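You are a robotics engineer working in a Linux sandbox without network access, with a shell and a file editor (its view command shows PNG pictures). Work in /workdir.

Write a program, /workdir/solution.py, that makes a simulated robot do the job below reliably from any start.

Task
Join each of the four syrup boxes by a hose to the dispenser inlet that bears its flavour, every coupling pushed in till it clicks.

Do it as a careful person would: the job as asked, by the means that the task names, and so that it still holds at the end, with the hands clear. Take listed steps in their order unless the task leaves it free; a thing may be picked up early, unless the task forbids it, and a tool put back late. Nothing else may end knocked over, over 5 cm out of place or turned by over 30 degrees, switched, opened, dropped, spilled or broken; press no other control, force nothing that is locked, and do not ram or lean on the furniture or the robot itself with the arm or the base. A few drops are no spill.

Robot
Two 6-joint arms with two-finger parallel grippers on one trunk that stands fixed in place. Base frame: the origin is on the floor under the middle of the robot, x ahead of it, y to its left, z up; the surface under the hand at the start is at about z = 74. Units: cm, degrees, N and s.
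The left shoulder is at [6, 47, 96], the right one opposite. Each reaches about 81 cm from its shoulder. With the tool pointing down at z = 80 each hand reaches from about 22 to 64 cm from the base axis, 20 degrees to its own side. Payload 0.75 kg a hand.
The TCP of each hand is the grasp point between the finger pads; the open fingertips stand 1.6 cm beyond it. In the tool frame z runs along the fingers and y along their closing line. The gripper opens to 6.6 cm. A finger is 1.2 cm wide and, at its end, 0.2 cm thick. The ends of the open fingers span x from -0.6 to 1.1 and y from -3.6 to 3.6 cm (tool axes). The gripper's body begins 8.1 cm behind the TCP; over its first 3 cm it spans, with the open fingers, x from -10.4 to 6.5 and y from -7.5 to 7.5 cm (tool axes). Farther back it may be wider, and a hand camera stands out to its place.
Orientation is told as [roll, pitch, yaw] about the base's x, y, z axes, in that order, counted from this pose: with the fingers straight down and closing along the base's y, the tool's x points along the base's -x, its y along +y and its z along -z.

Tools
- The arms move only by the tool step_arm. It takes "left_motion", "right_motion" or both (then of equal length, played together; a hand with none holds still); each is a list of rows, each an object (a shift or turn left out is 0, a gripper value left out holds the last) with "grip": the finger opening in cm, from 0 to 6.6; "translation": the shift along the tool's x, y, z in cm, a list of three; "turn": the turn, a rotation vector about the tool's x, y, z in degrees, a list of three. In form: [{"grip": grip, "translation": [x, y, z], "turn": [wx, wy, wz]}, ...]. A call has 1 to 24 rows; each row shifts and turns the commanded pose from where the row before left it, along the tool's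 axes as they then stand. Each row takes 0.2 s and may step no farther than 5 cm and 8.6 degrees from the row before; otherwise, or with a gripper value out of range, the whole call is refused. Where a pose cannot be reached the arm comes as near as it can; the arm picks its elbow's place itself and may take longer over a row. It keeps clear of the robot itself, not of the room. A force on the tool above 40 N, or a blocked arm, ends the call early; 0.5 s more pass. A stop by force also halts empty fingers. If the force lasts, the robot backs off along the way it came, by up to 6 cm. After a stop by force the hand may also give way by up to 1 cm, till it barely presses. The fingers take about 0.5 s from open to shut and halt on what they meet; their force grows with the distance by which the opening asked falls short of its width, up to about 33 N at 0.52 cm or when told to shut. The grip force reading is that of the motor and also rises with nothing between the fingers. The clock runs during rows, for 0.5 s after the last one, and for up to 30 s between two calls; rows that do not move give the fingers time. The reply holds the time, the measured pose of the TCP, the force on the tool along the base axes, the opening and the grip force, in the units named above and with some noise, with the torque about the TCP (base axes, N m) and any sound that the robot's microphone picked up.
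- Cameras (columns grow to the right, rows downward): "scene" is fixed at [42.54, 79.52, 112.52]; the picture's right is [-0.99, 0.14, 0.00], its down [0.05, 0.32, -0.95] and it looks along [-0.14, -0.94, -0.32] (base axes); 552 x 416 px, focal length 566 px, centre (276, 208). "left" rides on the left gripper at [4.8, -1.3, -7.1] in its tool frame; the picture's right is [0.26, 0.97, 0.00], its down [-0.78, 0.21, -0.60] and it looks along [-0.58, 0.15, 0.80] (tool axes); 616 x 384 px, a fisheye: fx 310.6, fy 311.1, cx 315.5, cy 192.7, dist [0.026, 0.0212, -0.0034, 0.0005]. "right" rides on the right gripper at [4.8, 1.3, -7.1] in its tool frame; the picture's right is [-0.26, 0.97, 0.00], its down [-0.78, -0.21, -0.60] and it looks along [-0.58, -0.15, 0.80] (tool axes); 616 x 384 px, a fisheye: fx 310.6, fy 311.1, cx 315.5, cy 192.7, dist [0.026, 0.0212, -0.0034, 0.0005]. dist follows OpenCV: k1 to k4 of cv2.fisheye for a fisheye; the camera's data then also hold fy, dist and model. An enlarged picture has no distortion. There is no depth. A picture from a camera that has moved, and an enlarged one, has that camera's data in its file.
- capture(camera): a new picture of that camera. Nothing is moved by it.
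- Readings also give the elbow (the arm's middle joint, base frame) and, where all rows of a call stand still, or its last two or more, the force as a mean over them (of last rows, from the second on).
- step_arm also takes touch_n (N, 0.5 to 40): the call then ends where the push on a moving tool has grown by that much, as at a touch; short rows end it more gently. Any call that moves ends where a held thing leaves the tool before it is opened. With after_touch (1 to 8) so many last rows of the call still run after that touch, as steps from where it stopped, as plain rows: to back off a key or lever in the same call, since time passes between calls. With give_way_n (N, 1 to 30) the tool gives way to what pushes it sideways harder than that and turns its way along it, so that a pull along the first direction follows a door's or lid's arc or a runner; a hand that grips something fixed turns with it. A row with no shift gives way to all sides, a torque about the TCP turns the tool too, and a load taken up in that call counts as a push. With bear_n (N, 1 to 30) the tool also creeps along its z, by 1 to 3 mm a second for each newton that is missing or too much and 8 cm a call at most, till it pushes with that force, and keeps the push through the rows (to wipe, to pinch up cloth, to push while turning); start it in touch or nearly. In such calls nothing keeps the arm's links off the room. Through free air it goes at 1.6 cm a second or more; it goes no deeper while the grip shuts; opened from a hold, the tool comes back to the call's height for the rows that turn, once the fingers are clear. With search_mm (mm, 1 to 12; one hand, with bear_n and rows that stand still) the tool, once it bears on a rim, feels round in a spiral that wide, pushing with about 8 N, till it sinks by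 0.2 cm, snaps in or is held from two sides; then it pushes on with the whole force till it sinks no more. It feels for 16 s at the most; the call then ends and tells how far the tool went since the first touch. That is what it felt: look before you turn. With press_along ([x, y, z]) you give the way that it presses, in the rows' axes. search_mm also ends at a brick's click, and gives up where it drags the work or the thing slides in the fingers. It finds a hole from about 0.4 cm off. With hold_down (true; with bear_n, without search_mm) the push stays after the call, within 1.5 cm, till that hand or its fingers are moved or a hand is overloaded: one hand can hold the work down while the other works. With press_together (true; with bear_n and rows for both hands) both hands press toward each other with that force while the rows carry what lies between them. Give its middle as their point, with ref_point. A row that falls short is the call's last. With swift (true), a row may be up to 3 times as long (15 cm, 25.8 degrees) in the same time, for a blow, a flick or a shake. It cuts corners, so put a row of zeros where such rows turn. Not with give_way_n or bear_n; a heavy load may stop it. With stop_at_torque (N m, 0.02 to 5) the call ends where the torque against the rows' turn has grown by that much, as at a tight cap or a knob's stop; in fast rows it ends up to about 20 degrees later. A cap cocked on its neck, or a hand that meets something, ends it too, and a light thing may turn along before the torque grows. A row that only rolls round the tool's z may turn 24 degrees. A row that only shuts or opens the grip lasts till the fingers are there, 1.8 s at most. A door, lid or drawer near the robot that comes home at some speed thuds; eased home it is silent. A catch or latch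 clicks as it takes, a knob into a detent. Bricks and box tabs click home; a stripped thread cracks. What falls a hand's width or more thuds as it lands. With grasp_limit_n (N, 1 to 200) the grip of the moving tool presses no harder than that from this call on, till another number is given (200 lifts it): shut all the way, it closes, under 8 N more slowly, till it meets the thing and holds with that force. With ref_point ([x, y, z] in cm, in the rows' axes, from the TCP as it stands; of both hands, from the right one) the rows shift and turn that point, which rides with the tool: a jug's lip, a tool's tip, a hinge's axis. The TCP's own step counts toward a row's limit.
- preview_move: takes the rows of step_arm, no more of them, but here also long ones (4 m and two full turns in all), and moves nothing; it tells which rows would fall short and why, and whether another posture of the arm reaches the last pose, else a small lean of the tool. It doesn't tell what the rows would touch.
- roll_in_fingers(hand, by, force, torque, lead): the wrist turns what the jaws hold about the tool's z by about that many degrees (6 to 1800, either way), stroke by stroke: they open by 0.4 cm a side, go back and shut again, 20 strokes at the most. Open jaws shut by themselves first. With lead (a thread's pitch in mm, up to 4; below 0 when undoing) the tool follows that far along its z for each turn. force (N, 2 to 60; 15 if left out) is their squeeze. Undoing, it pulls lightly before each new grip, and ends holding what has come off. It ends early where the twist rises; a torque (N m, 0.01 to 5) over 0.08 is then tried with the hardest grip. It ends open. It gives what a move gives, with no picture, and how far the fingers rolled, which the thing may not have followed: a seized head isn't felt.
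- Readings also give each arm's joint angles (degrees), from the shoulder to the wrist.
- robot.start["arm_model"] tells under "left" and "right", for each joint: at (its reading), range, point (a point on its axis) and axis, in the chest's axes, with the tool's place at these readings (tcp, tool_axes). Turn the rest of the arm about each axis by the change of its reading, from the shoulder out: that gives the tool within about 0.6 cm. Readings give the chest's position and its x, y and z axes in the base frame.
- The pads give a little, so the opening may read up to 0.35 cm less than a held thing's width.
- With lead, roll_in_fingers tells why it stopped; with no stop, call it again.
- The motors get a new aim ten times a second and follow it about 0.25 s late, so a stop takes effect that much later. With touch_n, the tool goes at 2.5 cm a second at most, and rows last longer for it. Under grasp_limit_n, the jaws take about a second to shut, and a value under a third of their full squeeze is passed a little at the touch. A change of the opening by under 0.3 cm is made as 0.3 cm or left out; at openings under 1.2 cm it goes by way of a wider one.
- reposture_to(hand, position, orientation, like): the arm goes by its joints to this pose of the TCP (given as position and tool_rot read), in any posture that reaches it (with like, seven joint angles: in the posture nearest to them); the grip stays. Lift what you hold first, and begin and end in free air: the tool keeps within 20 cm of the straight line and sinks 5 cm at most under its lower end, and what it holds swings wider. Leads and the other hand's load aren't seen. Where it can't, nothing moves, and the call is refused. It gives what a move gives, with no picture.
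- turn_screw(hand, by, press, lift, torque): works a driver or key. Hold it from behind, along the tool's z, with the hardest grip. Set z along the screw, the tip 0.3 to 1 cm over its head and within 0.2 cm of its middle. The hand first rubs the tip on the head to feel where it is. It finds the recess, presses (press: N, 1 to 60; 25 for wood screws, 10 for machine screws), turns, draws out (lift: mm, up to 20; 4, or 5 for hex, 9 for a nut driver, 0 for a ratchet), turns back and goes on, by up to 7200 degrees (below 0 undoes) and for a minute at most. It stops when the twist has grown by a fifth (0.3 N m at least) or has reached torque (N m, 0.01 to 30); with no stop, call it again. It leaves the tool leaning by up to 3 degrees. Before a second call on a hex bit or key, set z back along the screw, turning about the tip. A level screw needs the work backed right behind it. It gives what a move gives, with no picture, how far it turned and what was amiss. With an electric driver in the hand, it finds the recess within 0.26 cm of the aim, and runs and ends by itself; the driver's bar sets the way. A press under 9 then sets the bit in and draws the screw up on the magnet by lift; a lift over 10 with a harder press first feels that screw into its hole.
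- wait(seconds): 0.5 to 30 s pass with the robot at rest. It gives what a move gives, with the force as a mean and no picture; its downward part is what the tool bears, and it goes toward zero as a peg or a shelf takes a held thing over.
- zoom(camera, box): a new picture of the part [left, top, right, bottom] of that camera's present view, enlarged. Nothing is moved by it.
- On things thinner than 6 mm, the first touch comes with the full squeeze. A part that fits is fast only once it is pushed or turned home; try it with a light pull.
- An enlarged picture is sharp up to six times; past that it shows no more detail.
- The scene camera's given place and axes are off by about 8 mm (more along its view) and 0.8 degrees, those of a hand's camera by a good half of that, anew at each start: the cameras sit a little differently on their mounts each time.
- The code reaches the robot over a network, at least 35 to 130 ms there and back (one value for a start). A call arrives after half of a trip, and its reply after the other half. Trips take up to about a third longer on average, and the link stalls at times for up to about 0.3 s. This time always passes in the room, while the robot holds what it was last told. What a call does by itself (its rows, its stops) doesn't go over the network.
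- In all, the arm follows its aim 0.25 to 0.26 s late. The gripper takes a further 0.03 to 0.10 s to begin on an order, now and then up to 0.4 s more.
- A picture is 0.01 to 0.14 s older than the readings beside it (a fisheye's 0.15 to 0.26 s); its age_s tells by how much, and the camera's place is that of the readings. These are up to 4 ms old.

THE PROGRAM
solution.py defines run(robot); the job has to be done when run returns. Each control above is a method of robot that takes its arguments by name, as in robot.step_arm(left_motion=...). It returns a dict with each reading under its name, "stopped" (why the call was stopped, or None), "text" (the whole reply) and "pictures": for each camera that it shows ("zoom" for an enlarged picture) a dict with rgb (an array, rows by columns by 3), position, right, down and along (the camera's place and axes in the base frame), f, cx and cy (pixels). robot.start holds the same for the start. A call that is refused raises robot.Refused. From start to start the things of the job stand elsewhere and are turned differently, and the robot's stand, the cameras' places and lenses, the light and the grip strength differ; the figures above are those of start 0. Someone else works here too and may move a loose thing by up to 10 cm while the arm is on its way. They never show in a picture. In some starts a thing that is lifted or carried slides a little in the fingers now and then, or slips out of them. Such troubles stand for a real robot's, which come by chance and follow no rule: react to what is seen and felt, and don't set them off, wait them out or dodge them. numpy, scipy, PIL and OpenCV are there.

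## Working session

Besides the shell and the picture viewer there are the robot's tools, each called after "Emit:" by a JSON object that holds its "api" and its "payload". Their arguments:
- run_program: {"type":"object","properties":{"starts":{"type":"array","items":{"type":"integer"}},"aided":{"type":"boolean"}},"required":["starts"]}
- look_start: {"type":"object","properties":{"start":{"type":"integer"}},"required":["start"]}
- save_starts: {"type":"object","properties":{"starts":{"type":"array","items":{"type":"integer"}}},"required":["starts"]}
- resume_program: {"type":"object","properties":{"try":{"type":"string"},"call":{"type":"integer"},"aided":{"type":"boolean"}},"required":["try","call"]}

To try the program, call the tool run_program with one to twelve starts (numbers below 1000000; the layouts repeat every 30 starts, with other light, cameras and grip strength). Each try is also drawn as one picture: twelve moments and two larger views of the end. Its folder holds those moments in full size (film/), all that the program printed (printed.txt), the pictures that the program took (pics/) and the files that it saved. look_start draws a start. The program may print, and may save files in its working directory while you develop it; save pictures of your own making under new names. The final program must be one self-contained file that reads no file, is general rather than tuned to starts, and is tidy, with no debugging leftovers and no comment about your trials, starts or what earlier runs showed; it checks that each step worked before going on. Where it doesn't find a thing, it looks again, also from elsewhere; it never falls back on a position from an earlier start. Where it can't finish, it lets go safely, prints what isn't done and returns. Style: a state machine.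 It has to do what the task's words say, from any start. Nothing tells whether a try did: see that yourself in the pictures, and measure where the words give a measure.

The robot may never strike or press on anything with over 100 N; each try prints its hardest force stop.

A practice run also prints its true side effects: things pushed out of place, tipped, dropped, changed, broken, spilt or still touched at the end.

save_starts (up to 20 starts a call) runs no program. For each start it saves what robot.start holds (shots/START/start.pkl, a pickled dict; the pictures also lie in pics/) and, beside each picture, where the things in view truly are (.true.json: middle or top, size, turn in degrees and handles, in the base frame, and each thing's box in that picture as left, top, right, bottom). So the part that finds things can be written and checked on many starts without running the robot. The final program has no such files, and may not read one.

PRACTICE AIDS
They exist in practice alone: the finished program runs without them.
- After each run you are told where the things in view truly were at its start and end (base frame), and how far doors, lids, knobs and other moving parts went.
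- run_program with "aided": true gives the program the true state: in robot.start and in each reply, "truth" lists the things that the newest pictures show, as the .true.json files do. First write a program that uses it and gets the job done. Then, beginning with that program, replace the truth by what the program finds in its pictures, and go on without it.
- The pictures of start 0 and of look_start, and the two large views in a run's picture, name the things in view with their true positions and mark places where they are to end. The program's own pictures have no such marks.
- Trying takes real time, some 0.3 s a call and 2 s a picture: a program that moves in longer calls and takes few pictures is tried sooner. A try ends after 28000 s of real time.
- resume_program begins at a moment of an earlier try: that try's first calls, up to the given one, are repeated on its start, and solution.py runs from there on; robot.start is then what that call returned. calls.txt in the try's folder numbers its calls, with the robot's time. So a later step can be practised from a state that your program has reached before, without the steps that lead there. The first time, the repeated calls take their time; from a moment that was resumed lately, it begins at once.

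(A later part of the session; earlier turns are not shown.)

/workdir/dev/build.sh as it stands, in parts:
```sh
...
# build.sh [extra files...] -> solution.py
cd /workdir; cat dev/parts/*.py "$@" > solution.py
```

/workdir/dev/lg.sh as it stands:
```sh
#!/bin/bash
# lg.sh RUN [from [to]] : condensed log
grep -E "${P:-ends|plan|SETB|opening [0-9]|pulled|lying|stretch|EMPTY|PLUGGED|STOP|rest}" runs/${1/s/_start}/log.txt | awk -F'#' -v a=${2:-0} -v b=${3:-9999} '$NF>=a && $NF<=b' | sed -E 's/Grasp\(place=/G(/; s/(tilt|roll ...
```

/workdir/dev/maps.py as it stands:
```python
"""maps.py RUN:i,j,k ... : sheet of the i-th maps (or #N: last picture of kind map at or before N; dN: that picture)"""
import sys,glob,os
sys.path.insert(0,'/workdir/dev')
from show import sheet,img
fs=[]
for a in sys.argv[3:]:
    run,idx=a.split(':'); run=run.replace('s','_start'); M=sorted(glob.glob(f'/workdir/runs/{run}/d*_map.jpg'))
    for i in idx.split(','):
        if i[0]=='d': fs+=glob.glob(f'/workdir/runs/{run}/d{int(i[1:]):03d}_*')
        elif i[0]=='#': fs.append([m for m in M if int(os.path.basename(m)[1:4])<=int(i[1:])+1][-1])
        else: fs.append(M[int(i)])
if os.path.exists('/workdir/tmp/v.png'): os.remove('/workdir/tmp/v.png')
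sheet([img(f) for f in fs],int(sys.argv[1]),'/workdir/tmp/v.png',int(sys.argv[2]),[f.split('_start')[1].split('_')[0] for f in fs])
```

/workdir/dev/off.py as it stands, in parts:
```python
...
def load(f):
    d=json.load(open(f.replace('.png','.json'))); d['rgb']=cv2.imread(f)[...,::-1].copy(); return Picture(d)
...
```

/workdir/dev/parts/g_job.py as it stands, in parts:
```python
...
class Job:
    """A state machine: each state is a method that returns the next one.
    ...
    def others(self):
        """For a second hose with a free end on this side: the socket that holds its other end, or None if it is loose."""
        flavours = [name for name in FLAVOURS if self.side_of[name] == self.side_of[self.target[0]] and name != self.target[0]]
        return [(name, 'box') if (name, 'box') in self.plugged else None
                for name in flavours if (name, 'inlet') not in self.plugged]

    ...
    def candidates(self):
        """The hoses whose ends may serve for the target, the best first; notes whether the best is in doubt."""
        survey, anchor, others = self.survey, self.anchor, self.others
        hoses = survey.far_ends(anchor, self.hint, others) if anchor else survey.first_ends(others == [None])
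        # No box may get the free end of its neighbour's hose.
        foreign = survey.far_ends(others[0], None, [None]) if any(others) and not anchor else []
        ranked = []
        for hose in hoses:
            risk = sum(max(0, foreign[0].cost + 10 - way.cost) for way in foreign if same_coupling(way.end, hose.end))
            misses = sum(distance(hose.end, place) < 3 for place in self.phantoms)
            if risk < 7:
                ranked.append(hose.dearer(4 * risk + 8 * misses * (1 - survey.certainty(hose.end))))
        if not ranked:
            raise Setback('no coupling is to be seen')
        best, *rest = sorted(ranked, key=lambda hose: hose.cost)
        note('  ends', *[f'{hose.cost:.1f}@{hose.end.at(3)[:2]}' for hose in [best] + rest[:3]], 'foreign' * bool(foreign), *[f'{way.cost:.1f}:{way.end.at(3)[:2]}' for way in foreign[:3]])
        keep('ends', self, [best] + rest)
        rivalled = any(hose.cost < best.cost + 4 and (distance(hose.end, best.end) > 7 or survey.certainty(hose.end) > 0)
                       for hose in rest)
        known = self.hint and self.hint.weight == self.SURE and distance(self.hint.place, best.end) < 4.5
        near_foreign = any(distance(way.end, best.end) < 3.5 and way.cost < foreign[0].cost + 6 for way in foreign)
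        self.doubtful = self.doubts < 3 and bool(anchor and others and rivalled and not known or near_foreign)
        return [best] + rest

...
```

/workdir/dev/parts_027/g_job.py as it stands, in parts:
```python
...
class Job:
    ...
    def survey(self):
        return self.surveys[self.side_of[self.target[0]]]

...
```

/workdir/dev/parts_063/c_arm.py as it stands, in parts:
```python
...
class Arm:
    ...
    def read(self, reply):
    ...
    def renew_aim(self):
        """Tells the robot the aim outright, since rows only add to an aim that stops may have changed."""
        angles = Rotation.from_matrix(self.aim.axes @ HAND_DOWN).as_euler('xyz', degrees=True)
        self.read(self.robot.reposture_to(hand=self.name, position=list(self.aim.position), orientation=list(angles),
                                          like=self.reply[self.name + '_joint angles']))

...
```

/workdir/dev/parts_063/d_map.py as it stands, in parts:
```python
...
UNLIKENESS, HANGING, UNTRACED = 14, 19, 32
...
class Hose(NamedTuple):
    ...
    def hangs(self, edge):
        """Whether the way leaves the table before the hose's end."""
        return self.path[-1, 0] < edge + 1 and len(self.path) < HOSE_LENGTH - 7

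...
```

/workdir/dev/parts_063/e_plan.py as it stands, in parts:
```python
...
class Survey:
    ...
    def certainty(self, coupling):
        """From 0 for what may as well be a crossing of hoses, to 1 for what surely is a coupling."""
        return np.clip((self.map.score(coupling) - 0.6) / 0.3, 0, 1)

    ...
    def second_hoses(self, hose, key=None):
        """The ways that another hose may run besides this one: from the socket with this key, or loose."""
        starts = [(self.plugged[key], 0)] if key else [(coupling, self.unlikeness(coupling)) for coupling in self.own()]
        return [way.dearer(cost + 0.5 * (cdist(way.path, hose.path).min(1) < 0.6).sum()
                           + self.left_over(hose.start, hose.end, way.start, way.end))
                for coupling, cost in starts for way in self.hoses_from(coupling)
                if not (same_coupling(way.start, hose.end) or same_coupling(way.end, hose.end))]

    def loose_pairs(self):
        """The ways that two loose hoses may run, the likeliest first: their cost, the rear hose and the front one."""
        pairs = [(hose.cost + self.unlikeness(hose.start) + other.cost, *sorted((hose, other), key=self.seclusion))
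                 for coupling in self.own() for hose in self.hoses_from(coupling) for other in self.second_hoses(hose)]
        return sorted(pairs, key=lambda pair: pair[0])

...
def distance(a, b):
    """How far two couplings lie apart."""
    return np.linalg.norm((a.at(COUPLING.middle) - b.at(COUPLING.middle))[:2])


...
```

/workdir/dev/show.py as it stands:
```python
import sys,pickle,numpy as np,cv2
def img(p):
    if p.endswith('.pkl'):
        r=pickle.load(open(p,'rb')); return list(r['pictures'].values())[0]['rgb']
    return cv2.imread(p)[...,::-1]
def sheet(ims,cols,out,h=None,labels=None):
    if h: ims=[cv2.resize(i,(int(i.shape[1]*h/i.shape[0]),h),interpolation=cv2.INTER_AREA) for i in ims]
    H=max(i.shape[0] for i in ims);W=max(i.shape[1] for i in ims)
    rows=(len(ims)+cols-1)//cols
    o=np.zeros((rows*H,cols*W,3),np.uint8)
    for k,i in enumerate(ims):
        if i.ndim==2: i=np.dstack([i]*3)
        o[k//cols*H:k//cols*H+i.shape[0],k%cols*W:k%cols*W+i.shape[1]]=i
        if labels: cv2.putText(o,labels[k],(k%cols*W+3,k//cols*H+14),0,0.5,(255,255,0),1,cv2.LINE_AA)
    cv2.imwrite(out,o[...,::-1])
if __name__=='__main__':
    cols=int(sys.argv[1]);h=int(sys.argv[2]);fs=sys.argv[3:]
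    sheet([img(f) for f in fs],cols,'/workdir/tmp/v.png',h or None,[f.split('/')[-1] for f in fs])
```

```bash
cd /workdir; cat /tmp/bash_jobs.1000/14c65a5b6646/std*; python3 - <<'E'
import pickle,numpy as np
R=pickle.load(open('tmp/ua.pkl','rb')); R=[r for r in R if r[3]]
un=[r for r in R if r[3][0]['acc']>=r[3][0]['un']]
ex=[r for r in R if r[3][0]['acc']<r[3][0]['un']]
print('explained',len(ex),'wrong',sum(not r[3][0]['ok'] for r in ex),'| unexplained',len(un),'wrong',sum(not r[3][0]['ok'] for r in un))
def line(r):
    f,F,h,o=r
    return f.split('runs/')[1][:-4]+f' F={None if F is None else F.round(0)} h={h} '+' | '.join(f"{'OK' if e['ok'] else '--'} {e['cost']:.0f} a{e['acc']:.0f}/{e['un']:.0f} c{e['cert']:.1f}{' H' if e['hangs'] else ''}" for e in o[:3])
for r in un: print(line(r))
print()
for r in ex:
    if not r[3][0]['ok']: print(line(r))
E
```

```text
real	11m17.640s
user	21m41.339s
sys	0m14.402s
431
explained 375 wrong 21 | unexplained 56 wrong 0
053_start23/s056 F=[ 52. -21.  75.] h=None OK 31 a33/33 c1.0 | -- 35 a19/45 c0.0 H | -- 42 a4/44 c0.1 H
053_start23/s055 F=[ 52. -21.  75.] h=None OK 29 a99/32 c1.0 | -- 36 a19/44 c0.0 H | -- 59 a19/44 c0.0
052_start20/s094 F=[38. 14. 75.] h=None OK 36 a49/32 c0.9 | -- 50 a24/43 c0.0 H | -- 52 a31/43 c0.8
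052_start20/s089 F=[25. 24. 43.] h=None OK 46 a53/32 c0.0 H | -- 72 a99/32 c0.0 | -- 75 a53/32 c0.0
052_start13/s112 F=[37.  4. 75.] h=20 OK 30 a40/32 c1.0 | -- 55 a38/44 c0.0 | -- 58 a31/44 c0.0 H
052_start13/s106 F=[ 43. -42.  75.] h=None OK 38 a33/32 c0.6 | -- 42 a25/40 c0.0 H | -- 54 a14/40 c0.0
039_start16/s145 F=None h=3 OK 69 a47/42 c0.0 H | -- 70 a34/37 c0.5 | -- 71 a35/38 c0.4
039_start16/s140 F=[ 31. -11.  44.] h=3 OK 67 a58/41 c0.0 H | -- 73 a42/37 c0.4 | -- 73 a42/37 c0.4
039_start16/s135 F=[ 27. -10.  43.] h=3 OK 63 a54/37 c0.0 H | -- 68 a38/32 c0.4 | -- 74 a42/37 c0.0
039_start16/s130 F=[ 30. -17.  43.] h=3 OK 62 a53/36 c0.0 H | -- 68 a37/32 c0.3 | -- 74 a41/36 c0.0
039_start16/s125 F=None h=3 OK 61 a99/37 c0.0 H | -- 68 a99/32 c0.4 | -- 75 a99/37 c0.0
039_start16/s120 F=None h=3 OK 61 a99/38 c0.0 H | -- 68 a99/32 c0.5 | -- 76 a99/38 c0.0
039_start16/s115 F=[31. -9. 44.] h=3 OK 65 a55/42 c0.0 H | -- 72 a38/36 c0.4 | -- 73 a39/37 c0.4
039_start16/s110 F=[ 34. -12.  44.] h=3 OK 62 a54/39 c0.0 H | -- 72 a39/36 c0.3 | -- 72 a39/36 c0.3
039_start16/s105 F=[28. -8. 43.] h=3 OK 63 a99/41 c0.0 H | -- 72 a99/36 c0.4 | -- 73 a99/37 c0.4
039_start16/s100 F=[ 27. -10.  43.] h=3 OK 60 a99/38 c0.0 H | -- 68 a99/32 c0.5 | -- 75 a99/38 c0.0
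039_start16/s095 F=None h=3 OK 59 a99/36 c0.0 H | -- 68 a99/32 c0.3 | -- 74 a99/36 c0.0
039_start16/s090 F=[35. -5. 45.] h=3 OK 63 a54/42 c0.0 H | -- 72 a38/36 c0.5 | -- 74 a39/38 c0.3
039_start16/s085 F=None h=3 OK 59 a51/38 c0.0 H | -- 68 a33/32 c0.5 | -- 76 a39/38 c0.0
039_start16/s080 F=None h=3 OK 60 a64/37 c0.0 H | -- 68 a59/32 c0.4 | -- 75 a99/37 c0.0
039_start16/s075 F=[ 30. -15.  43.] h=3 OK 61 a39/37 c0.0 H | -- 68 a33/32 c0.4 | OK 74 a41/37 c0.0 H
039_start16/s070 F=[ 26. -10.  43.] h=3 OK 57 a99/38 c0.0 H | -- 67 a99/32 c0.5 | -- 76 a99/38 c0.0
039_start16/s065 F=[31. -7. 44.] h=3 OK 56 a65/38 c0.0 H | -- 68 a59/32 c0.5 | -- 76 a99/38 c0.0
039_start16/s060 F=None h=3 OK 57 a99/38 c0.0 H | -- 68 a99/32 c0.5 | -- 76 a99/38 c0.0
039_start16/s055 F=None h=3 OK 57 a99/38 c0.0 H | -- 68 a99/32 c0.5 | -- 76 a99/38 c0.0
039_start16/s050 F=None h=3 OK 54 a99/37 c0.0 H | -- 68 a99/32 c0.4 | -- 74 a99/37 c0.0
039_start16/s045 F=[30. -8. 43.] h=3 OK 53 a99/37 c0.0 H | -- 68 a99/32 c0.4 | -- 74 a99/36 c0.0
039_start16/s040 F=None h=3 OK 52 a99/36 c0.0 H | -- 68 a99/32 c0.3 | -- 75 a99/36 c0.0
039_start16/s035 F=None h=3 OK 53 a99/37 c0.0 H | -- 68 a99/32 c0.4 | -- 76 a99/37 c0.0
039_start16/s030 F=[ 30. -13.  43.] h=3 OK 52 a99/37 c0.0 H | -- 68 a99/32 c0.4 | -- 75 a99/37 c0.0
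039_start16/s027 F=None h=3 OK 50 a99/32 c0.0 H | -- 76 a99/32 c0.0
037_start23/s107 F=[ 31. -17.  44.] h=3 OK 52 a41/36 c0.0 H | -- 63 a27/32 c0.4 | -- 70 a32/36 c0.0
037_start23/s098 F=[ 31. -17.  44.] h=3 OK 48 a39/32 c0.0 H | -- 71 a99/32 c0.0 | -- 75 a39/32 c0.0
037_start23/s095 F=[ 31. -17.  44.] h=3 OK 53 a47/34 c0.0 H | -- 68 a31/32 c0.2 | -- 74 a99/34 c0.0
037_start23/s092 F=[ 31. -17.  44.] h=3 OK 47 a39/32 c0.0 H | -- 72 a99/32 c0.0 | -- 78 a39/32 c0.0
037_start23/s080 F=[ 31. -19.  43.] h=3 OK 48 a99/32 c0.0 H | -- 78 a99/32 c0.0
037_start23/s077 F=[ 25. -16.  43.] h=3 OK 51 a99/32 c0.0 H | -- 70 a99/32 c0.0 | -- 73 a99/32 c0.0
037_start23/s072 F=[ 25. -16.  43.] h=3 OK 52 a99/34 c0.0 H | -- 69 a99/32 c0.1 | -- 76 a99/34 c0.0
037_start23/s067 F=[ 26. -16.  43.] h=3 OK 49 a99/33 c0.0 H | -- 69 a99/32 c0.1 | -- 76 a99/33 c0.0
037_start23/s062 F=[ 37. -27.  45.] h=3 OK 49 a99/33 c0.0 H | -- 69 a99/32 c0.1 | -- 73 a99/33 c0.0
037_start23/s057 F=[ 24. -18.  43.] h=3 OK 48 a39/33 c0.0 H | -- 68 a30/32 c0.1 | -- 73 a99/33 c0.0
037_start23/s052 F=None h=3 OK 51 a54/34 c0.0 H | -- 69 a99/32 c0.2 | -- 74 a54/34 c0.0
037_start23/s047 F=[ 35. -30.  45.] h=3 OK 50 a99/33 c0.0 H | -- 69 a99/32 c0.1 | -- 81 a99/33 c0.0
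037_start23/s042 F=None h=3 OK 50 a39/32 c0.0 H | -- 68 a31/32 c0.0 | -- 72 a99/32 c0.0
037_start23/s037 F=[ 33. -28.  44.] h=3 OK 50 a99/34 c0.0 H | -- 69 a99/32 c0.1 | -- 74 a99/34 c0.0
037_start23/s032 F=None h=3 OK 49 a99/33 c0.0 H | -- 69 a99/32 c0.1 | -- 73 a99/33 c0.0
037_start23/s027 F=[ 28. -16.  45.] h=0 OK 48 a99/33 c0.0 H | -- 69 a99/32 c0.1 | -- 78 a99/33 c0.0
029_start4/s114 F=[30. 32. 75.] h=4 OK 58 a50/50 c0.7 | -- 61 a26/51 c0.6 | -- 65 a29/54 c0.4
029_start2/s053 F=[29. -6. 75.] h=20 OK 18 a46/36 c0.9 | -- 44 a27/46 c0.0 H | -- 46 a10/43 c0.3
029_start2/s048 F=[39. 14. 75.] h=4 OK 29 a99/32 c1.0 | -- 39 a21/44 c0.0 H
029_start2/s044 F=[39. 14. 75.] h=4 OK 27 a99/32 c0.8 | -- 39 a23/42 c0.0 H
029_start2/s040 F=[39. 14. 75.] h=4 OK 28 a50/33 c0.9 | -- 39 a23/44 c0.0 H | -- 53 a16/42 c0.1
029_start2/s036 F=[39. 14. 75.] h=4 OK 28 a99/32 c0.9 | -- 38 a22/43 c0.0 H
029_start2/s032 F=[39. 14. 75.] h=4 OK 29 a99/32 c1.0 | -- 38 a20/44 c0.0 H
029_start2/s028 F=[39. 14. 75.] h=4 OK 28 a99/32 c0.8 | -- 39 a23/41 c0.0 H
029_start2/s024 F=[39. 14. 75.] h=4 OK 28 a52/32 c1.0 | -- 38 a22/44 c0.0 H | -- 56 a19/44 c0.0

062_start80/s112 F=None h=3 -- 8 a4/40 c1.0 | -- 33 a16/51 c0.4 | OK 34 a16/51 c0.0 H
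062_start80/s065 F=[46. 21. 75.] h=None -- 17 a15/45 c1.0 | OK 19 a14/45 c1.0 | -- 21 a10/57 c0.0
057_start75/s106 F=[36.  6. 75.] h=3 -- 17 a-1/52 c0.0 | -- 18 a-1/52 c0.0 | -- 18 a-1/52 c0.0 H
057_start75/s087 F=[35.  5. 75.] h=3 -- 18 a-0/54 c0.0 H | -- 24 a-0/54 c0.0 | -- 37 a-1/53 c0.0
056_start70/s057 F=[ 40. -37.  75.] h=None -- 16 a0/55 c0.0 H | OK 17 a3/55 c0.0 | -- 30 a17/43 c1.0
055_start63/s044 F=[55. 16. 75.] h=None -- 27 a11/59 c0.0 | -- 37 a16/59 c0.0 H | -- 44 a7/56 c0.2
052_start10/s140 F=[ 39. -16.  75.] h=0 -- 36 a19/55 c0.0 H | OK 38 a29/43 c1.0 | -- 52 a15/52 c0.3
039_start4/s143 F=None h=3 -- 13 a13/63 c1.0 | -- 28 a19/63 c1.0 | OK 43 a23/75 c0.0 H
039_start4/s138 F=[50. 16. 75.] h=3 -- 23 a8/56 c0.0 | -- 27 a7/56 c0.0 H | -- 37 a25/44 c1.0
039_start4/s133 F=[50. 16. 75.] h=3 -- 31 a13/57 c0.0 H | -- 43 a7/53 c0.3 | -- 44 a32/47 c0.9
039_start4/s128 F=[42. 15. 75.] h=3 -- 44 a22/35 c0.0 H | OK 44 a33/35 c0.0 | -- 54 a99/32 c0.2
039_start12/s194 F=[ 33. -11.  75.] h=20 -- 23 a1/55 c0.0 H | OK 26 a-0/55 c0.2 | -- 33 a-0/55 c0.0
039_start12/s189 F=[ 33. -11.  75.] h=20 -- 17 a0/54 c0.0 | -- 20 a0/54 c0.0 | -- 21 a0/54 c0.0 H
039_start12/s174 F=[ 34. -12.  75.] h=20 -- 19 a1/55 c0.0 | -- 22 a1/55 c0.0 H | OK 32 a-0/55 c0.0
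031_start10/s018 F=[19.  0. 75.] h=None -- 29 a11/63 c0.0 H | -- 30 a11/63 c0.0 | OK 33 a-1/53 c0.9 H
031_start10/s002 F=[19.  1. 75.] h=None -- 26 a9/61 c0.0 H | -- 27 a9/61 c0.0 | OK 34 a-0/53 c0.7 H
029_start6/s196 F=[ 33. -20.  75.] h=0 -- 35 a17/60 c0.0 H | OK 41 a7/50 c0.8 | -- 51 a14/57 c0.2
029_start10/s029 F=[19.  1. 75.] h=4 -- 26 a9/61 c0.0 H | -- 29 a9/61 c0.0 | OK 30 a-1/53 c0.7 H
029_start10/s028 F=[19.  1. 75.] h=4 -- 26 a9/63 c0.0 H | OK 30 a-1/53 c0.8 H | -- 37 a9/63 c0.0
029_start10/s025 F=[19.  1. 75.] h=4 -- 26 a9/61 c0.0 | -- 27 a9/61 c0.0 H | OK 32 a-0/52 c0.7 H
029_start10/s023 F=[19.  1. 75.] h=4 -- 28 a9/60 c0.0 H | OK 29 a1/53 c0.6 | -- 45 a7/60 c0.1 H
```

```bash
cd /workdir; sed -n 360,371p runs/064_start124/calls.txt; rm -rf dev/parts_064; cp -r dev/parts dev/parts_064; grep -n -B3 -A12 "best, \*rest" dev/parts/g_job.py; python3 - <<'E'
p='dev/parts/g_job.py'; s=open(p).read()
old="""        rivalled = any(hose.cost < best.cost + 4 and (distance(hose.end, best.end) > 7 or survey.certainty(hose.end) > 0)
                       for hose in rest)
"""
new="""        # A way that leaves no trace of the second hose may have strayed onto it.
        margin = 10 if anchor and others and not survey.allows_second_hose(best, others[0]) else 4
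        rivalled = any(hose.cost < best.cost + margin and (distance(hose.end, best.end) > 7 or survey.certainty(hose.end) > 0)
                       for hose in rest)
"""
assert s.count(old)==1; open(p,'w').write(s.replace(old,new))
p='dev/parts/d_map.py'; s=open(p).read()
old="    def loose_pairs(self):\n"
new='''    def allows_second_hose(self, hose, key):
        return hose.hangs(self.edge) or any(way.cost < UNTRACED for way in self.second_hoses(hose, key))

'''+old
assert s.count(old)==1; open(p,'w').write(s.replace(old,new))
E
cat > tmp/xr.py <<'E'
Job.MOST_ROUNDS=30
def run(robot):
    now=robot.start
    robot.start=pickle.load(open('/workdir/shots/4/start.pkl','rb'))
    j=Job(robot)
    for a in j.arms.values(): a.read(now); a.aim=a.pose; a.renew_aim()
    j.plugged={('mint','box'),('grape','box'),('mint','inlet')}
    j.run()
E
dev/build.sh dev/dbg.py tmp/xr.py
```

```text
360 457.6 s capture
361 457.8 s zoom
362 462.3 s step_arm
363 462.4 s capture
364 462.5 s zoom
365 463.5 s zoom
366 466.8 s step_arm
367 466.8 s capture
368 466.9 s zoom
369 469.1 s step_arm
370 470.5 s step_arm
371 471.8 s step_arm
182-                ranked.append(hose.dearer(4 * risk + 8 * misses * (1 - survey.certainty(hose.end))))
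183-        if not ranked:
184-            raise Setback('no coupling is to be seen')
185:        best, *rest = sorted(ranked, key=lambda hose: hose.cost)
186-        note('  ends', *[f'{hose.cost:.1f}@{hose.end.at(3)[:2]}' for hose in [best] + rest[:3]], 'foreign' * bool(foreign), *[f'{way.cost:.1f}:{way.end.at(3)[:2]}' for way in foreign[:3]])
187-        keep('ends', self, [best] + rest)
188-        rivalled = any(hose.cost < best.cost + 4 and (distance(hose.end, best.end) > 7 or survey.certainty(hose.end) > 0)
189-                       for hose in rest)
190-        known = self.hint and self.hint.weight == self.SURE and distance(self.hint.place, best.end) < 4.5
191-        near_foreign = any(distance(way.end, best.end) < 3.5 and way.cost < foreign[0].cost + 6 for way in foreign)
192-        self.doubtful = self.doubts < 3 and bool(anchor and others and rivalled and not known or near_foreign)
193-        return [best] + rest
194-
195-    def best_plan(self, hoses):
196-        """The best way to take the end of one of these hoses, or None. An end that is in doubt is only laid in the open."""
197-        survey, options, plans = self.survey, [], []
Traceback (most recent call last):
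  File "<stdin>", line 17, in <module>
AssertionError
```

```bash
cd /workdir; python3 - <<'E'
p='dev/parts/g_job.py'; s=open(p).read(); print('margin' in s, 'allows_second_hose' in s)
import glob
for p in glob.glob('dev/parts/*.py'):
    s=open(p).read()
    old="    def loose_pairs(self):\n"
    if old in s:
        print(p)
        new='''    def allows_second_hose(self, hose, key):
        return hose.hangs(self.edge) or any(way.cost < UNTRACED for way in self.second_hoses(hose, key))

'''+old
        open(p,'w').write(s.replace(old,new))
E
diff -r dev/parts_064 dev/parts; dev/build.sh dev/dbg.py tmp/xr.py; sed -n 325,362p runs/064_start124/calls.txt | tr '\n' ';'; ls runs/064_start124/pics | grep -E "^3[3-9][0-9]_.*png" | tr '\n' ' '
```

```text
True True
dev/parts/e_plan.py
diff -r dev/parts_064/e_plan.py dev/parts/e_plan.py
197a198,200
>     def allows_second_hose(self, hose, key):
>         return hose.hangs(self.edge) or any(way.cost < UNTRACED for way in self.second_hoses(hose, key))
> 
diff -r dev/parts_064/g_job.py dev/parts/g_job.py
188c188,190
<         rivalled = any(hose.cost < best.cost + 4 and (distance(hose.end, best.end) > 7 or survey.certainty(hose.end) > 0)
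---
>         # A way that leaves no trace of the second hose may have strayed onto it.
>         margin = 10 if anchor and others and not survey.allows_second_hose(best, others[0]) else 4
>         rivalled = any(hose.cost < best.cost + margin and (distance(hose.end, best.end) > 7 or survey.certainty(hose.end) > 0)
325 409.5 s step_arm;326 411.2 s step_arm;327 413.0 s step_arm;328 414.0 s step_arm;329 415.0 s step_arm;330 416.9 s step_arm;331 420.9 s step_arm;332 421.0 s capture;333 422.4 s step_arm;334 422.5 s capture;335 424.1 s step_arm;336 424.3 s capture;337 425.7 s step_arm;338 425.8 s capture;339 427.2 s step_arm;340 427.3 s capture;341 432.4 s step_arm;342 432.4 s capture;343 435.9 s step_arm;344 435.9 s capture;345 436.1 s zoom;346 440.7 s step_arm;347 440.7 s capture;348 440.8 s zoom;349 442.2 s step_arm;350 443.2 s step_arm;351 444.1 s step_arm;352 445.1 s step_arm;353 446.1 s step_arm;354 447.1 s step_arm;355 448.0 s step_arm;356 450.0 s step_arm;357 450.9 s reposture_to;358 456.4 s step_arm;359 457.6 s step_arm;360 457.6 s capture;361 457.8 s zoom;362 462.3 s step_arm;337_left.png 338_zoom.png 339_zoom.png 342_left.png 343_zoom.png 349_zoom.png 351_zoom.png 353_zoom.png 355_zoom.png 360_zoom.png 370_left.png 372_left.png 374_left.png 376_left.png 378_left.png 380_left.png 383_left.png 384_zoom.png 386_left.png 387_zoom.png 399_left.png 
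```

Emit:
{"api": "resume_program", "payload": {"try": "064_start124", "call": 330, "aided": true}}

```text
start 124: the program ran to its end; ended at 1531 s after 917 calls; force stops 0; side effects: none; picture: runs/065_start124/film.png
truly, at the start (base frame, cm): syrup hose middle [37.0, 37.4, 74.7]; hose coupling middle [27.8, 24.1, 74.9], turned 156.0 degrees; hose coupling middle [33.7, 21.6, 74.9], turned 159.0 degrees; syrup hose middle [42.8, 32.5, 74.7]; hose coupling middle [42.3, 16.0, 74.9], turned 7.0 degrees; hose coupling middle [49.8, 18.0, 74.9], turned 13.0 degrees; syrup hose middle [27.2, -15.2, 74.5]; hose coupling middle [26.3, 0.9, 74.9], turned 171.0 degrees; hose coupling middle [32.7, 0.0, 74.9], turned 170.0 degrees; syrup hose middle [38.0, -20.6, 74.5]; hose coupling middle [38.0, -4.4, 74.9], turned 168.0 degrees; hose coupling middle [44.2, -5.7, 74.9], turned 167.0 degrees; lemon syrup box middle [62.9, 43.5, 79.7], turned -90.0 degrees; grape syrup box middle [60.7, 29.6, 79.7], turned -91.0 degrees; drip mat middle [39.5, 9.8, 74.2], turned -91.0 degrees; syrup dispenser middle [62.9, 10.0, 89.0], turned -90.0 degrees
truly, at the end (base frame, cm): syrup hose middle [33.9, 17.9, 76.7]; hose coupling middle [49.8, 7.5, 78.2], turned -91.0 degrees; hose coupling middle [47.6, 29.7, 78.1], turned -93.0 degrees; syrup hose middle [36.0, 28.1, 77.5]; hose coupling middle [49.8, 12.5, 78.2], turned -92.0 degrees; hose coupling middle [49.9, 43.5, 78.2], turned -92.0 degrees; syrup hose middle [36.9, 4.3, 77.1]; hose coupling middle [49.9, -9.9, 78.2], turned 80.0 degrees; hose coupling middle [49.8, 17.5, 78.2], turned 79.0 degrees; syrup hose middle [35.3, -10.3, 76.7]; hose coupling middle [49.9, 2.5, 78.2], turned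 91.0 degrees; hose coupling middle [49.5, -24.2, 78.2], turned -84.0 degrees; lemon syrup box middle [62.9, 43.5, 79.7], turned -90.0 degrees; grape syrup box middle [60.7, 29.6, 79.7], turned -91.0 degrees
Setback in the step choose: it is not clear which coupling ends the hose
rounds 17 setbacks 1 plugged 8
```

```bash
cd /workdir; P="target|ends|plan|SETB|judge|PAIRS" W=170 dev/lg.sh 065s124; python3 dev/maps.py 3 330 065s124:0,1,2,3,4,5,6,7,8
```

```text
 ends 35.3@[46.25 33.56] 42.7@[-11.04 29.72] 59.1@[23.45 30.59] 60.7@[48.36 3.48] #3
 target ('grape', 'inlet') {('left', 25): 0.4, ('left', 35): 0.1, ('right', 25): 3.1, ('right', 35): 2.2} 1 #3
SETBACK choose it is not clear which coupling ends the hose #3
 ends 33.8@[46.5 33.68] 41.1@[-11.3 30.35] 60.0@[23.5 30.71] 61.0@[43.08 12.16] #4
 target ('grape', 'inlet') {('left', 25): 0.5, ('left', 35): 0.2, ('right', 25): 3.2, ('right', 35): 2.3} 1 #4
 plan 0.00 left L([49.39 32.9] [-0.97 0.26 0. ]) G(3.3, 25, -18, 3.4, deeper=0) put_down doubtful #4
 judge true 2.7 LOW #4
 ends 37.8@[38.03 19.94] 38.1@[-10.63 33.15] 45.2@[47.5 32.24] 52.1@[49.56 30.06] #10
 target ('grape', 'inlet') {('left', 25): 0.0, ('left', 35): 0.0} 1 #10
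 plan 0.00 left L([38.8 17.04] [-0.26 0.97 0. ]) G(3.3, 25, 0, 3.4, deeper=0) put_down doubtful #10
 judge true 0.7 LOW #10
 ends 33.1@[-10.8 33.37] 40.2@[47.45 32.51] 40.3@[43.82 21.44] 43.5@[49.53 30.12] #15
 target ('grape', 'inlet') {('left', 25): 0.0, ('left', 35): 0.0} 1 #15
 plan 0.00 left L([25.04 38.97] [ 0.78 -0.63 0. ]) G(3.1, 0, 0, 3, True, True, deeper=0) draw_free #15
 judge #15
 ends 48.8@[ 1.13 56.1 ] 59.4@[30.87 40.03] 59.6@[28.33 42.44] 60.9@[53.81 35.57] #20
 target ('grape', 'inlet') {('left', 25): 0.0, ('left', 35): 0.0} 1 #20
 plan 0.00 left L([23.93 52.77] [ 0.48 -0.88 0. ]) G(3.1, 20, 0, 3, False, True, deeper=0) draw_free #20
 judge #20
 ends 29.0@[-6.04 44.36] 48.5@[33.22 55.32] 48.6@[44.4 16.15] 48.8@[43.99 29.9 ] #25
 target ('grape', 'inlet') {('left', 25): 0.0, ('left', 35): 0.0} 1 #25
 plan 0.00 left L([29.88 57.42] [-0.9 0.44 0. ]) G(3.1, 0, 0, 3, False, True, deeper=0) draw_free #25
 judge #25
 ends 15.6@[-9.24 39.67] 39.9@[54.1 35.24] 40.2@[49.01 8.56] 40.6@[44.09 29.83] #30
 target ('grape', 'inlet') {('left', 25): 0.0, ('left', 35): 0.0} 1 #30
 plan 0.00 left L([22.81 39.97] [ 0.87 -0.49 0. ]) G(3.1, -15, 0, 3, True, True, deeper=0) draw_free #30
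 judge #30
 ends 15.3@[-9.23 39.49] 40.0@[48.96 8.69] 40.2@[44.45 16.18] 40.7@[54.05 35.16] #35
 target ('grape', 'inlet') {('left', 25): 0.0, ('left', 35): 0.0} 1 #35
 plan 0.00 left L([21.88 40.12] [ 0.84 -0.54 0. ]) G(3.1, -15, 0, 2.2, True, True, deeper=0) draw_free #35
 judge #35
 ends 16.2@[41.74 23.38] 41.1@[41.36 31.2 ] 45.2@[49.33 29.94] 50.9@[38.67 41.58] #40
 target ('grape', 'inlet') {('left', 25): 0.0, ('left', 35): 0.0} 1 #40
 ends 11.1@[33.13 41.01] 12.0@[38.67 41.61] 12.9@[43.38 30.24] foreign 18.3:[41.74 23.41] 43.3:[41.36 31.22] 47.9:[49.41 29.89] #41
 target ('lemon', 'box') {('left', 25): 0.7, ('left', 35): 1.2} 1 #41
 plan 0.00 left L([37.9 38.71] [0.26 0.97 0. ]) G(3.3, 25, 0, 3.4, deeper=0) carry #41
 judge true 1.3 #41
 ends 3.3@[44.84 20.65] 30.2@[-8.87 37.76] 37.7@[43.64 25.85] 49.8@[36.05 30.71] #61
 target ('grape', 'inlet') {('left', 25): 0.2, ('left', 35): 0.0} 1 #61
 plan 0.00 left L([47.43 19.15] [-0.87 0.5 0. ]) G(3.9, 25, 18, 3.4, deeper=0) carry #61
 judge true 1.2 #61
 ends 0.7@[ 46.63 -20.26] 6.0@[ 39.41 -18.66] 37.4@[24.37 20.54] 41.3@[ 40.55 -45.85] #84
 target ('peach', 'box') {('right', 25): 0.0, ('right', 35): 0.0} 1 #84
 plan 0.00 right L([ 47.4 -17.36] [-0.26 -0.97 0. ]) G(3.3, 35, -10, 3.4, deeper=0) carry #84
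 judge true 0.9 #84
 ends -2.0@[ 47.35 -20.21] 27.8@[ -9.53 -24.39] 33.6@[ 51.3 -25.6] 42.2@[ 49.97 -25.97] #106
 target ('peach', 'inlet') {('left', 25): 2.3, ('left', 35): 1.9, ('right', 25): 1.9, ('right', 35): 1.2} 1 #106
 plan 0.00 right L([ 50.32 -20.6] [-0.99 0.13 0. ]) G(3.3, 25, -10, 2.7, deeper=0) carry #106
 judge true 0.5 #106
 ends 3.1@[42.29 26.28] 7.0@[37.62 28.23] 15.1@[43.28 29.62] 16.1@[-6.76 42.36] #126
 target ('lemon', 'inlet') {('left', 25): 0.0, ('left', 35): 0.3} 1 #126
 plan 0.00 left L([37.54 29.11] [-0.84 0.54 0. ]) G(3.1, 0, 0, 3, False, True, deeper=0) draw_free #126
 judge #126
 ends 0.4@[37.29 34.75] 37.5@[-0.32 60.2 ] 44.9@[47.86 11.35] 45.0@[42.95 15.24] #131
 target ('lemon', 'inlet') {('left', 25): 0.1, ('left', 35): 0.3} 1 #131
 plan 0.00 left L([38.44 31.98] [-0.38 0.92 0. ]) G(3.3, 25, 0, 3.4, deeper=0) carry #131
 judge true 0.6 #131
PAIRS ['grb gri', 'leb lei', 'mib mii', 'peb pei'] #153
```

View /workdir/tmp/v.png

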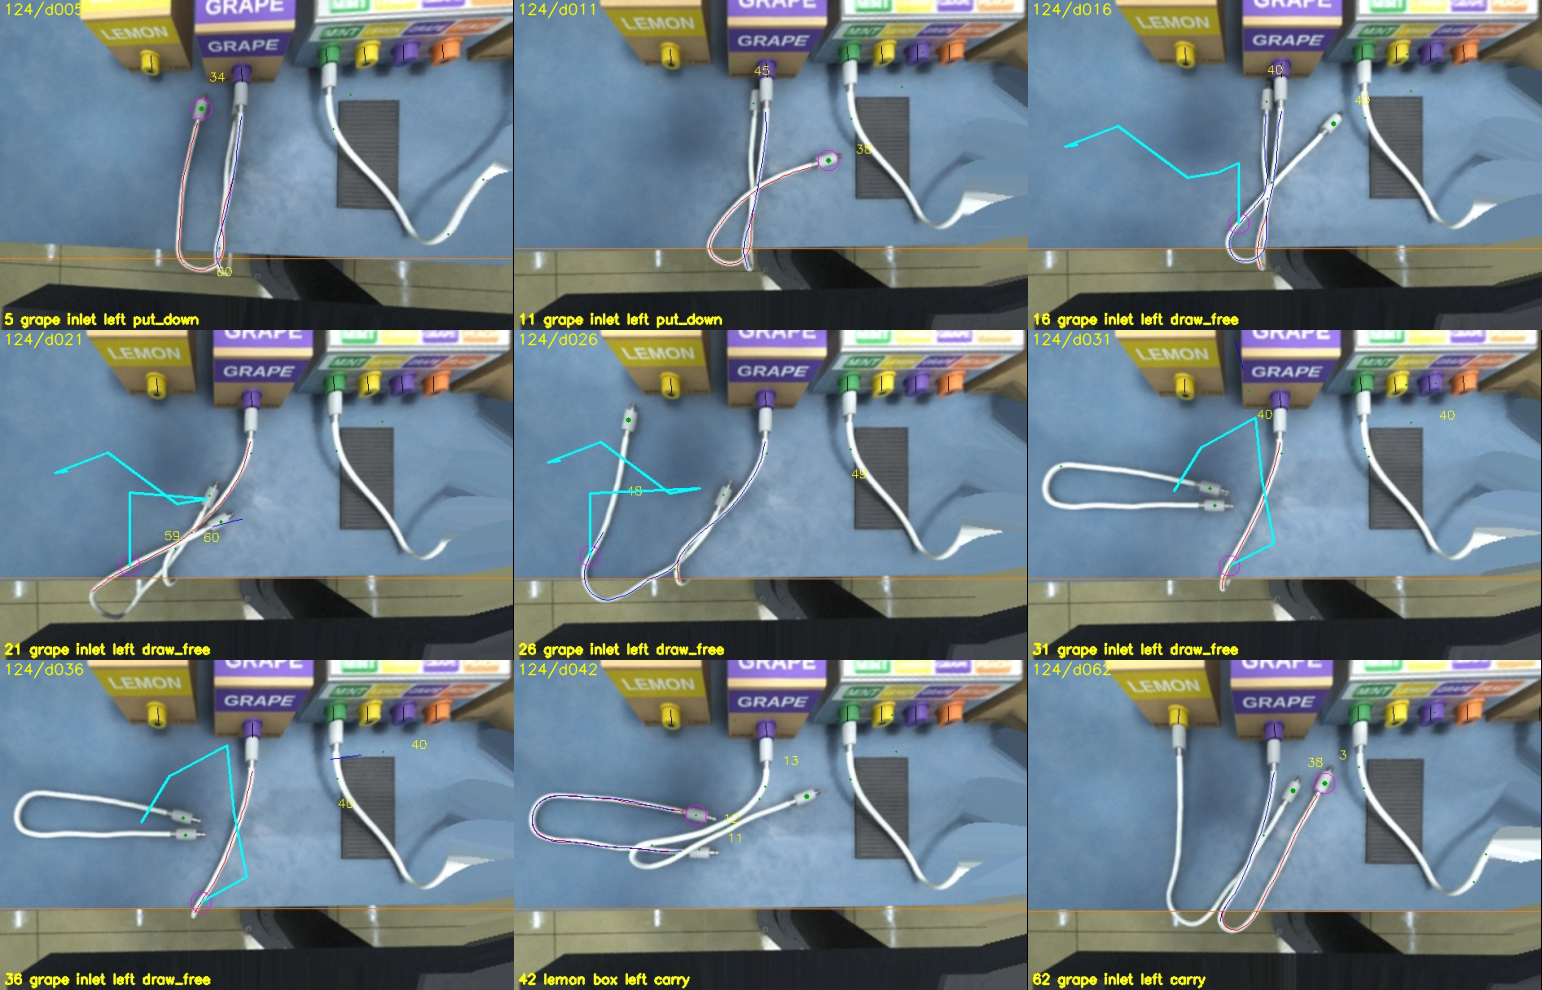

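```bash
cd /workdir; python3 - <<'E'
p='dev/parts/e_plan.py'; s=open(p).read()
old='''    def allows_second_hose(self, hose, key):
        return hose.hangs(self.edge) or any(way.cost < UNTRACED for way in self.second_hoses(hose, key))
'''
new='''    def loses_second_hose(self, hose, key):
        """Whether this way ends on the table and leaves none for the second hose."""
        return not hose.hangs(self.edge) and all(way.cost >= UNTRACED for way in self.second_hoses(hose, key))
'''
assert s.count(old)==1; open(p,'w').write(s.replace(old,new))
p='dev/parts/g_job.py'; s=open(p).read()
old="not survey.allows_second_hose(best, others[0])"
assert s.count(old)==1; open(p,'w').write(s.replace(old,"survey.loses_second_hose(best, others[0])"))
E
python3 dev/final.py; diff dev/final_064.py solution.py; cp solution.py dev/final_066.py; rm -rf dev/parts_066; cp -r dev/parts dev/parts_066; python3 -c "import solution"; grep -n -E "open\(|pickle|truth|note\(|keep\(" solution.py
```

```text
unused arg outline eye
undefined set() | unused globals []
2207 lines; long: []
1125a1126,1129
>     def loses_second_hose(self, hose, key):
>         """Whether this way ends on the table and leaves none for the second hose."""
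>         return not hose.hangs(self.edge) and all(way.cost >= UNTRACED for way in self.second_hoses(hose, key))
> 
1998c2002,2004
<         rivalled = any(hose.cost < best.cost + 4 and (distance(hose.end, best.end) > 7 or survey.certainty(hose.end) > 0)
---
>         # A way that leaves no trace of the second hose may have strayed onto it.
>         margin = 10 if anchor and others and survey.loses_second_hose(best, others[0]) else 4
>         rivalled = any(hose.cost < best.cost + margin and (distance(hose.end, best.end) > 7 or survey.certainty(hose.end) > 0)
```

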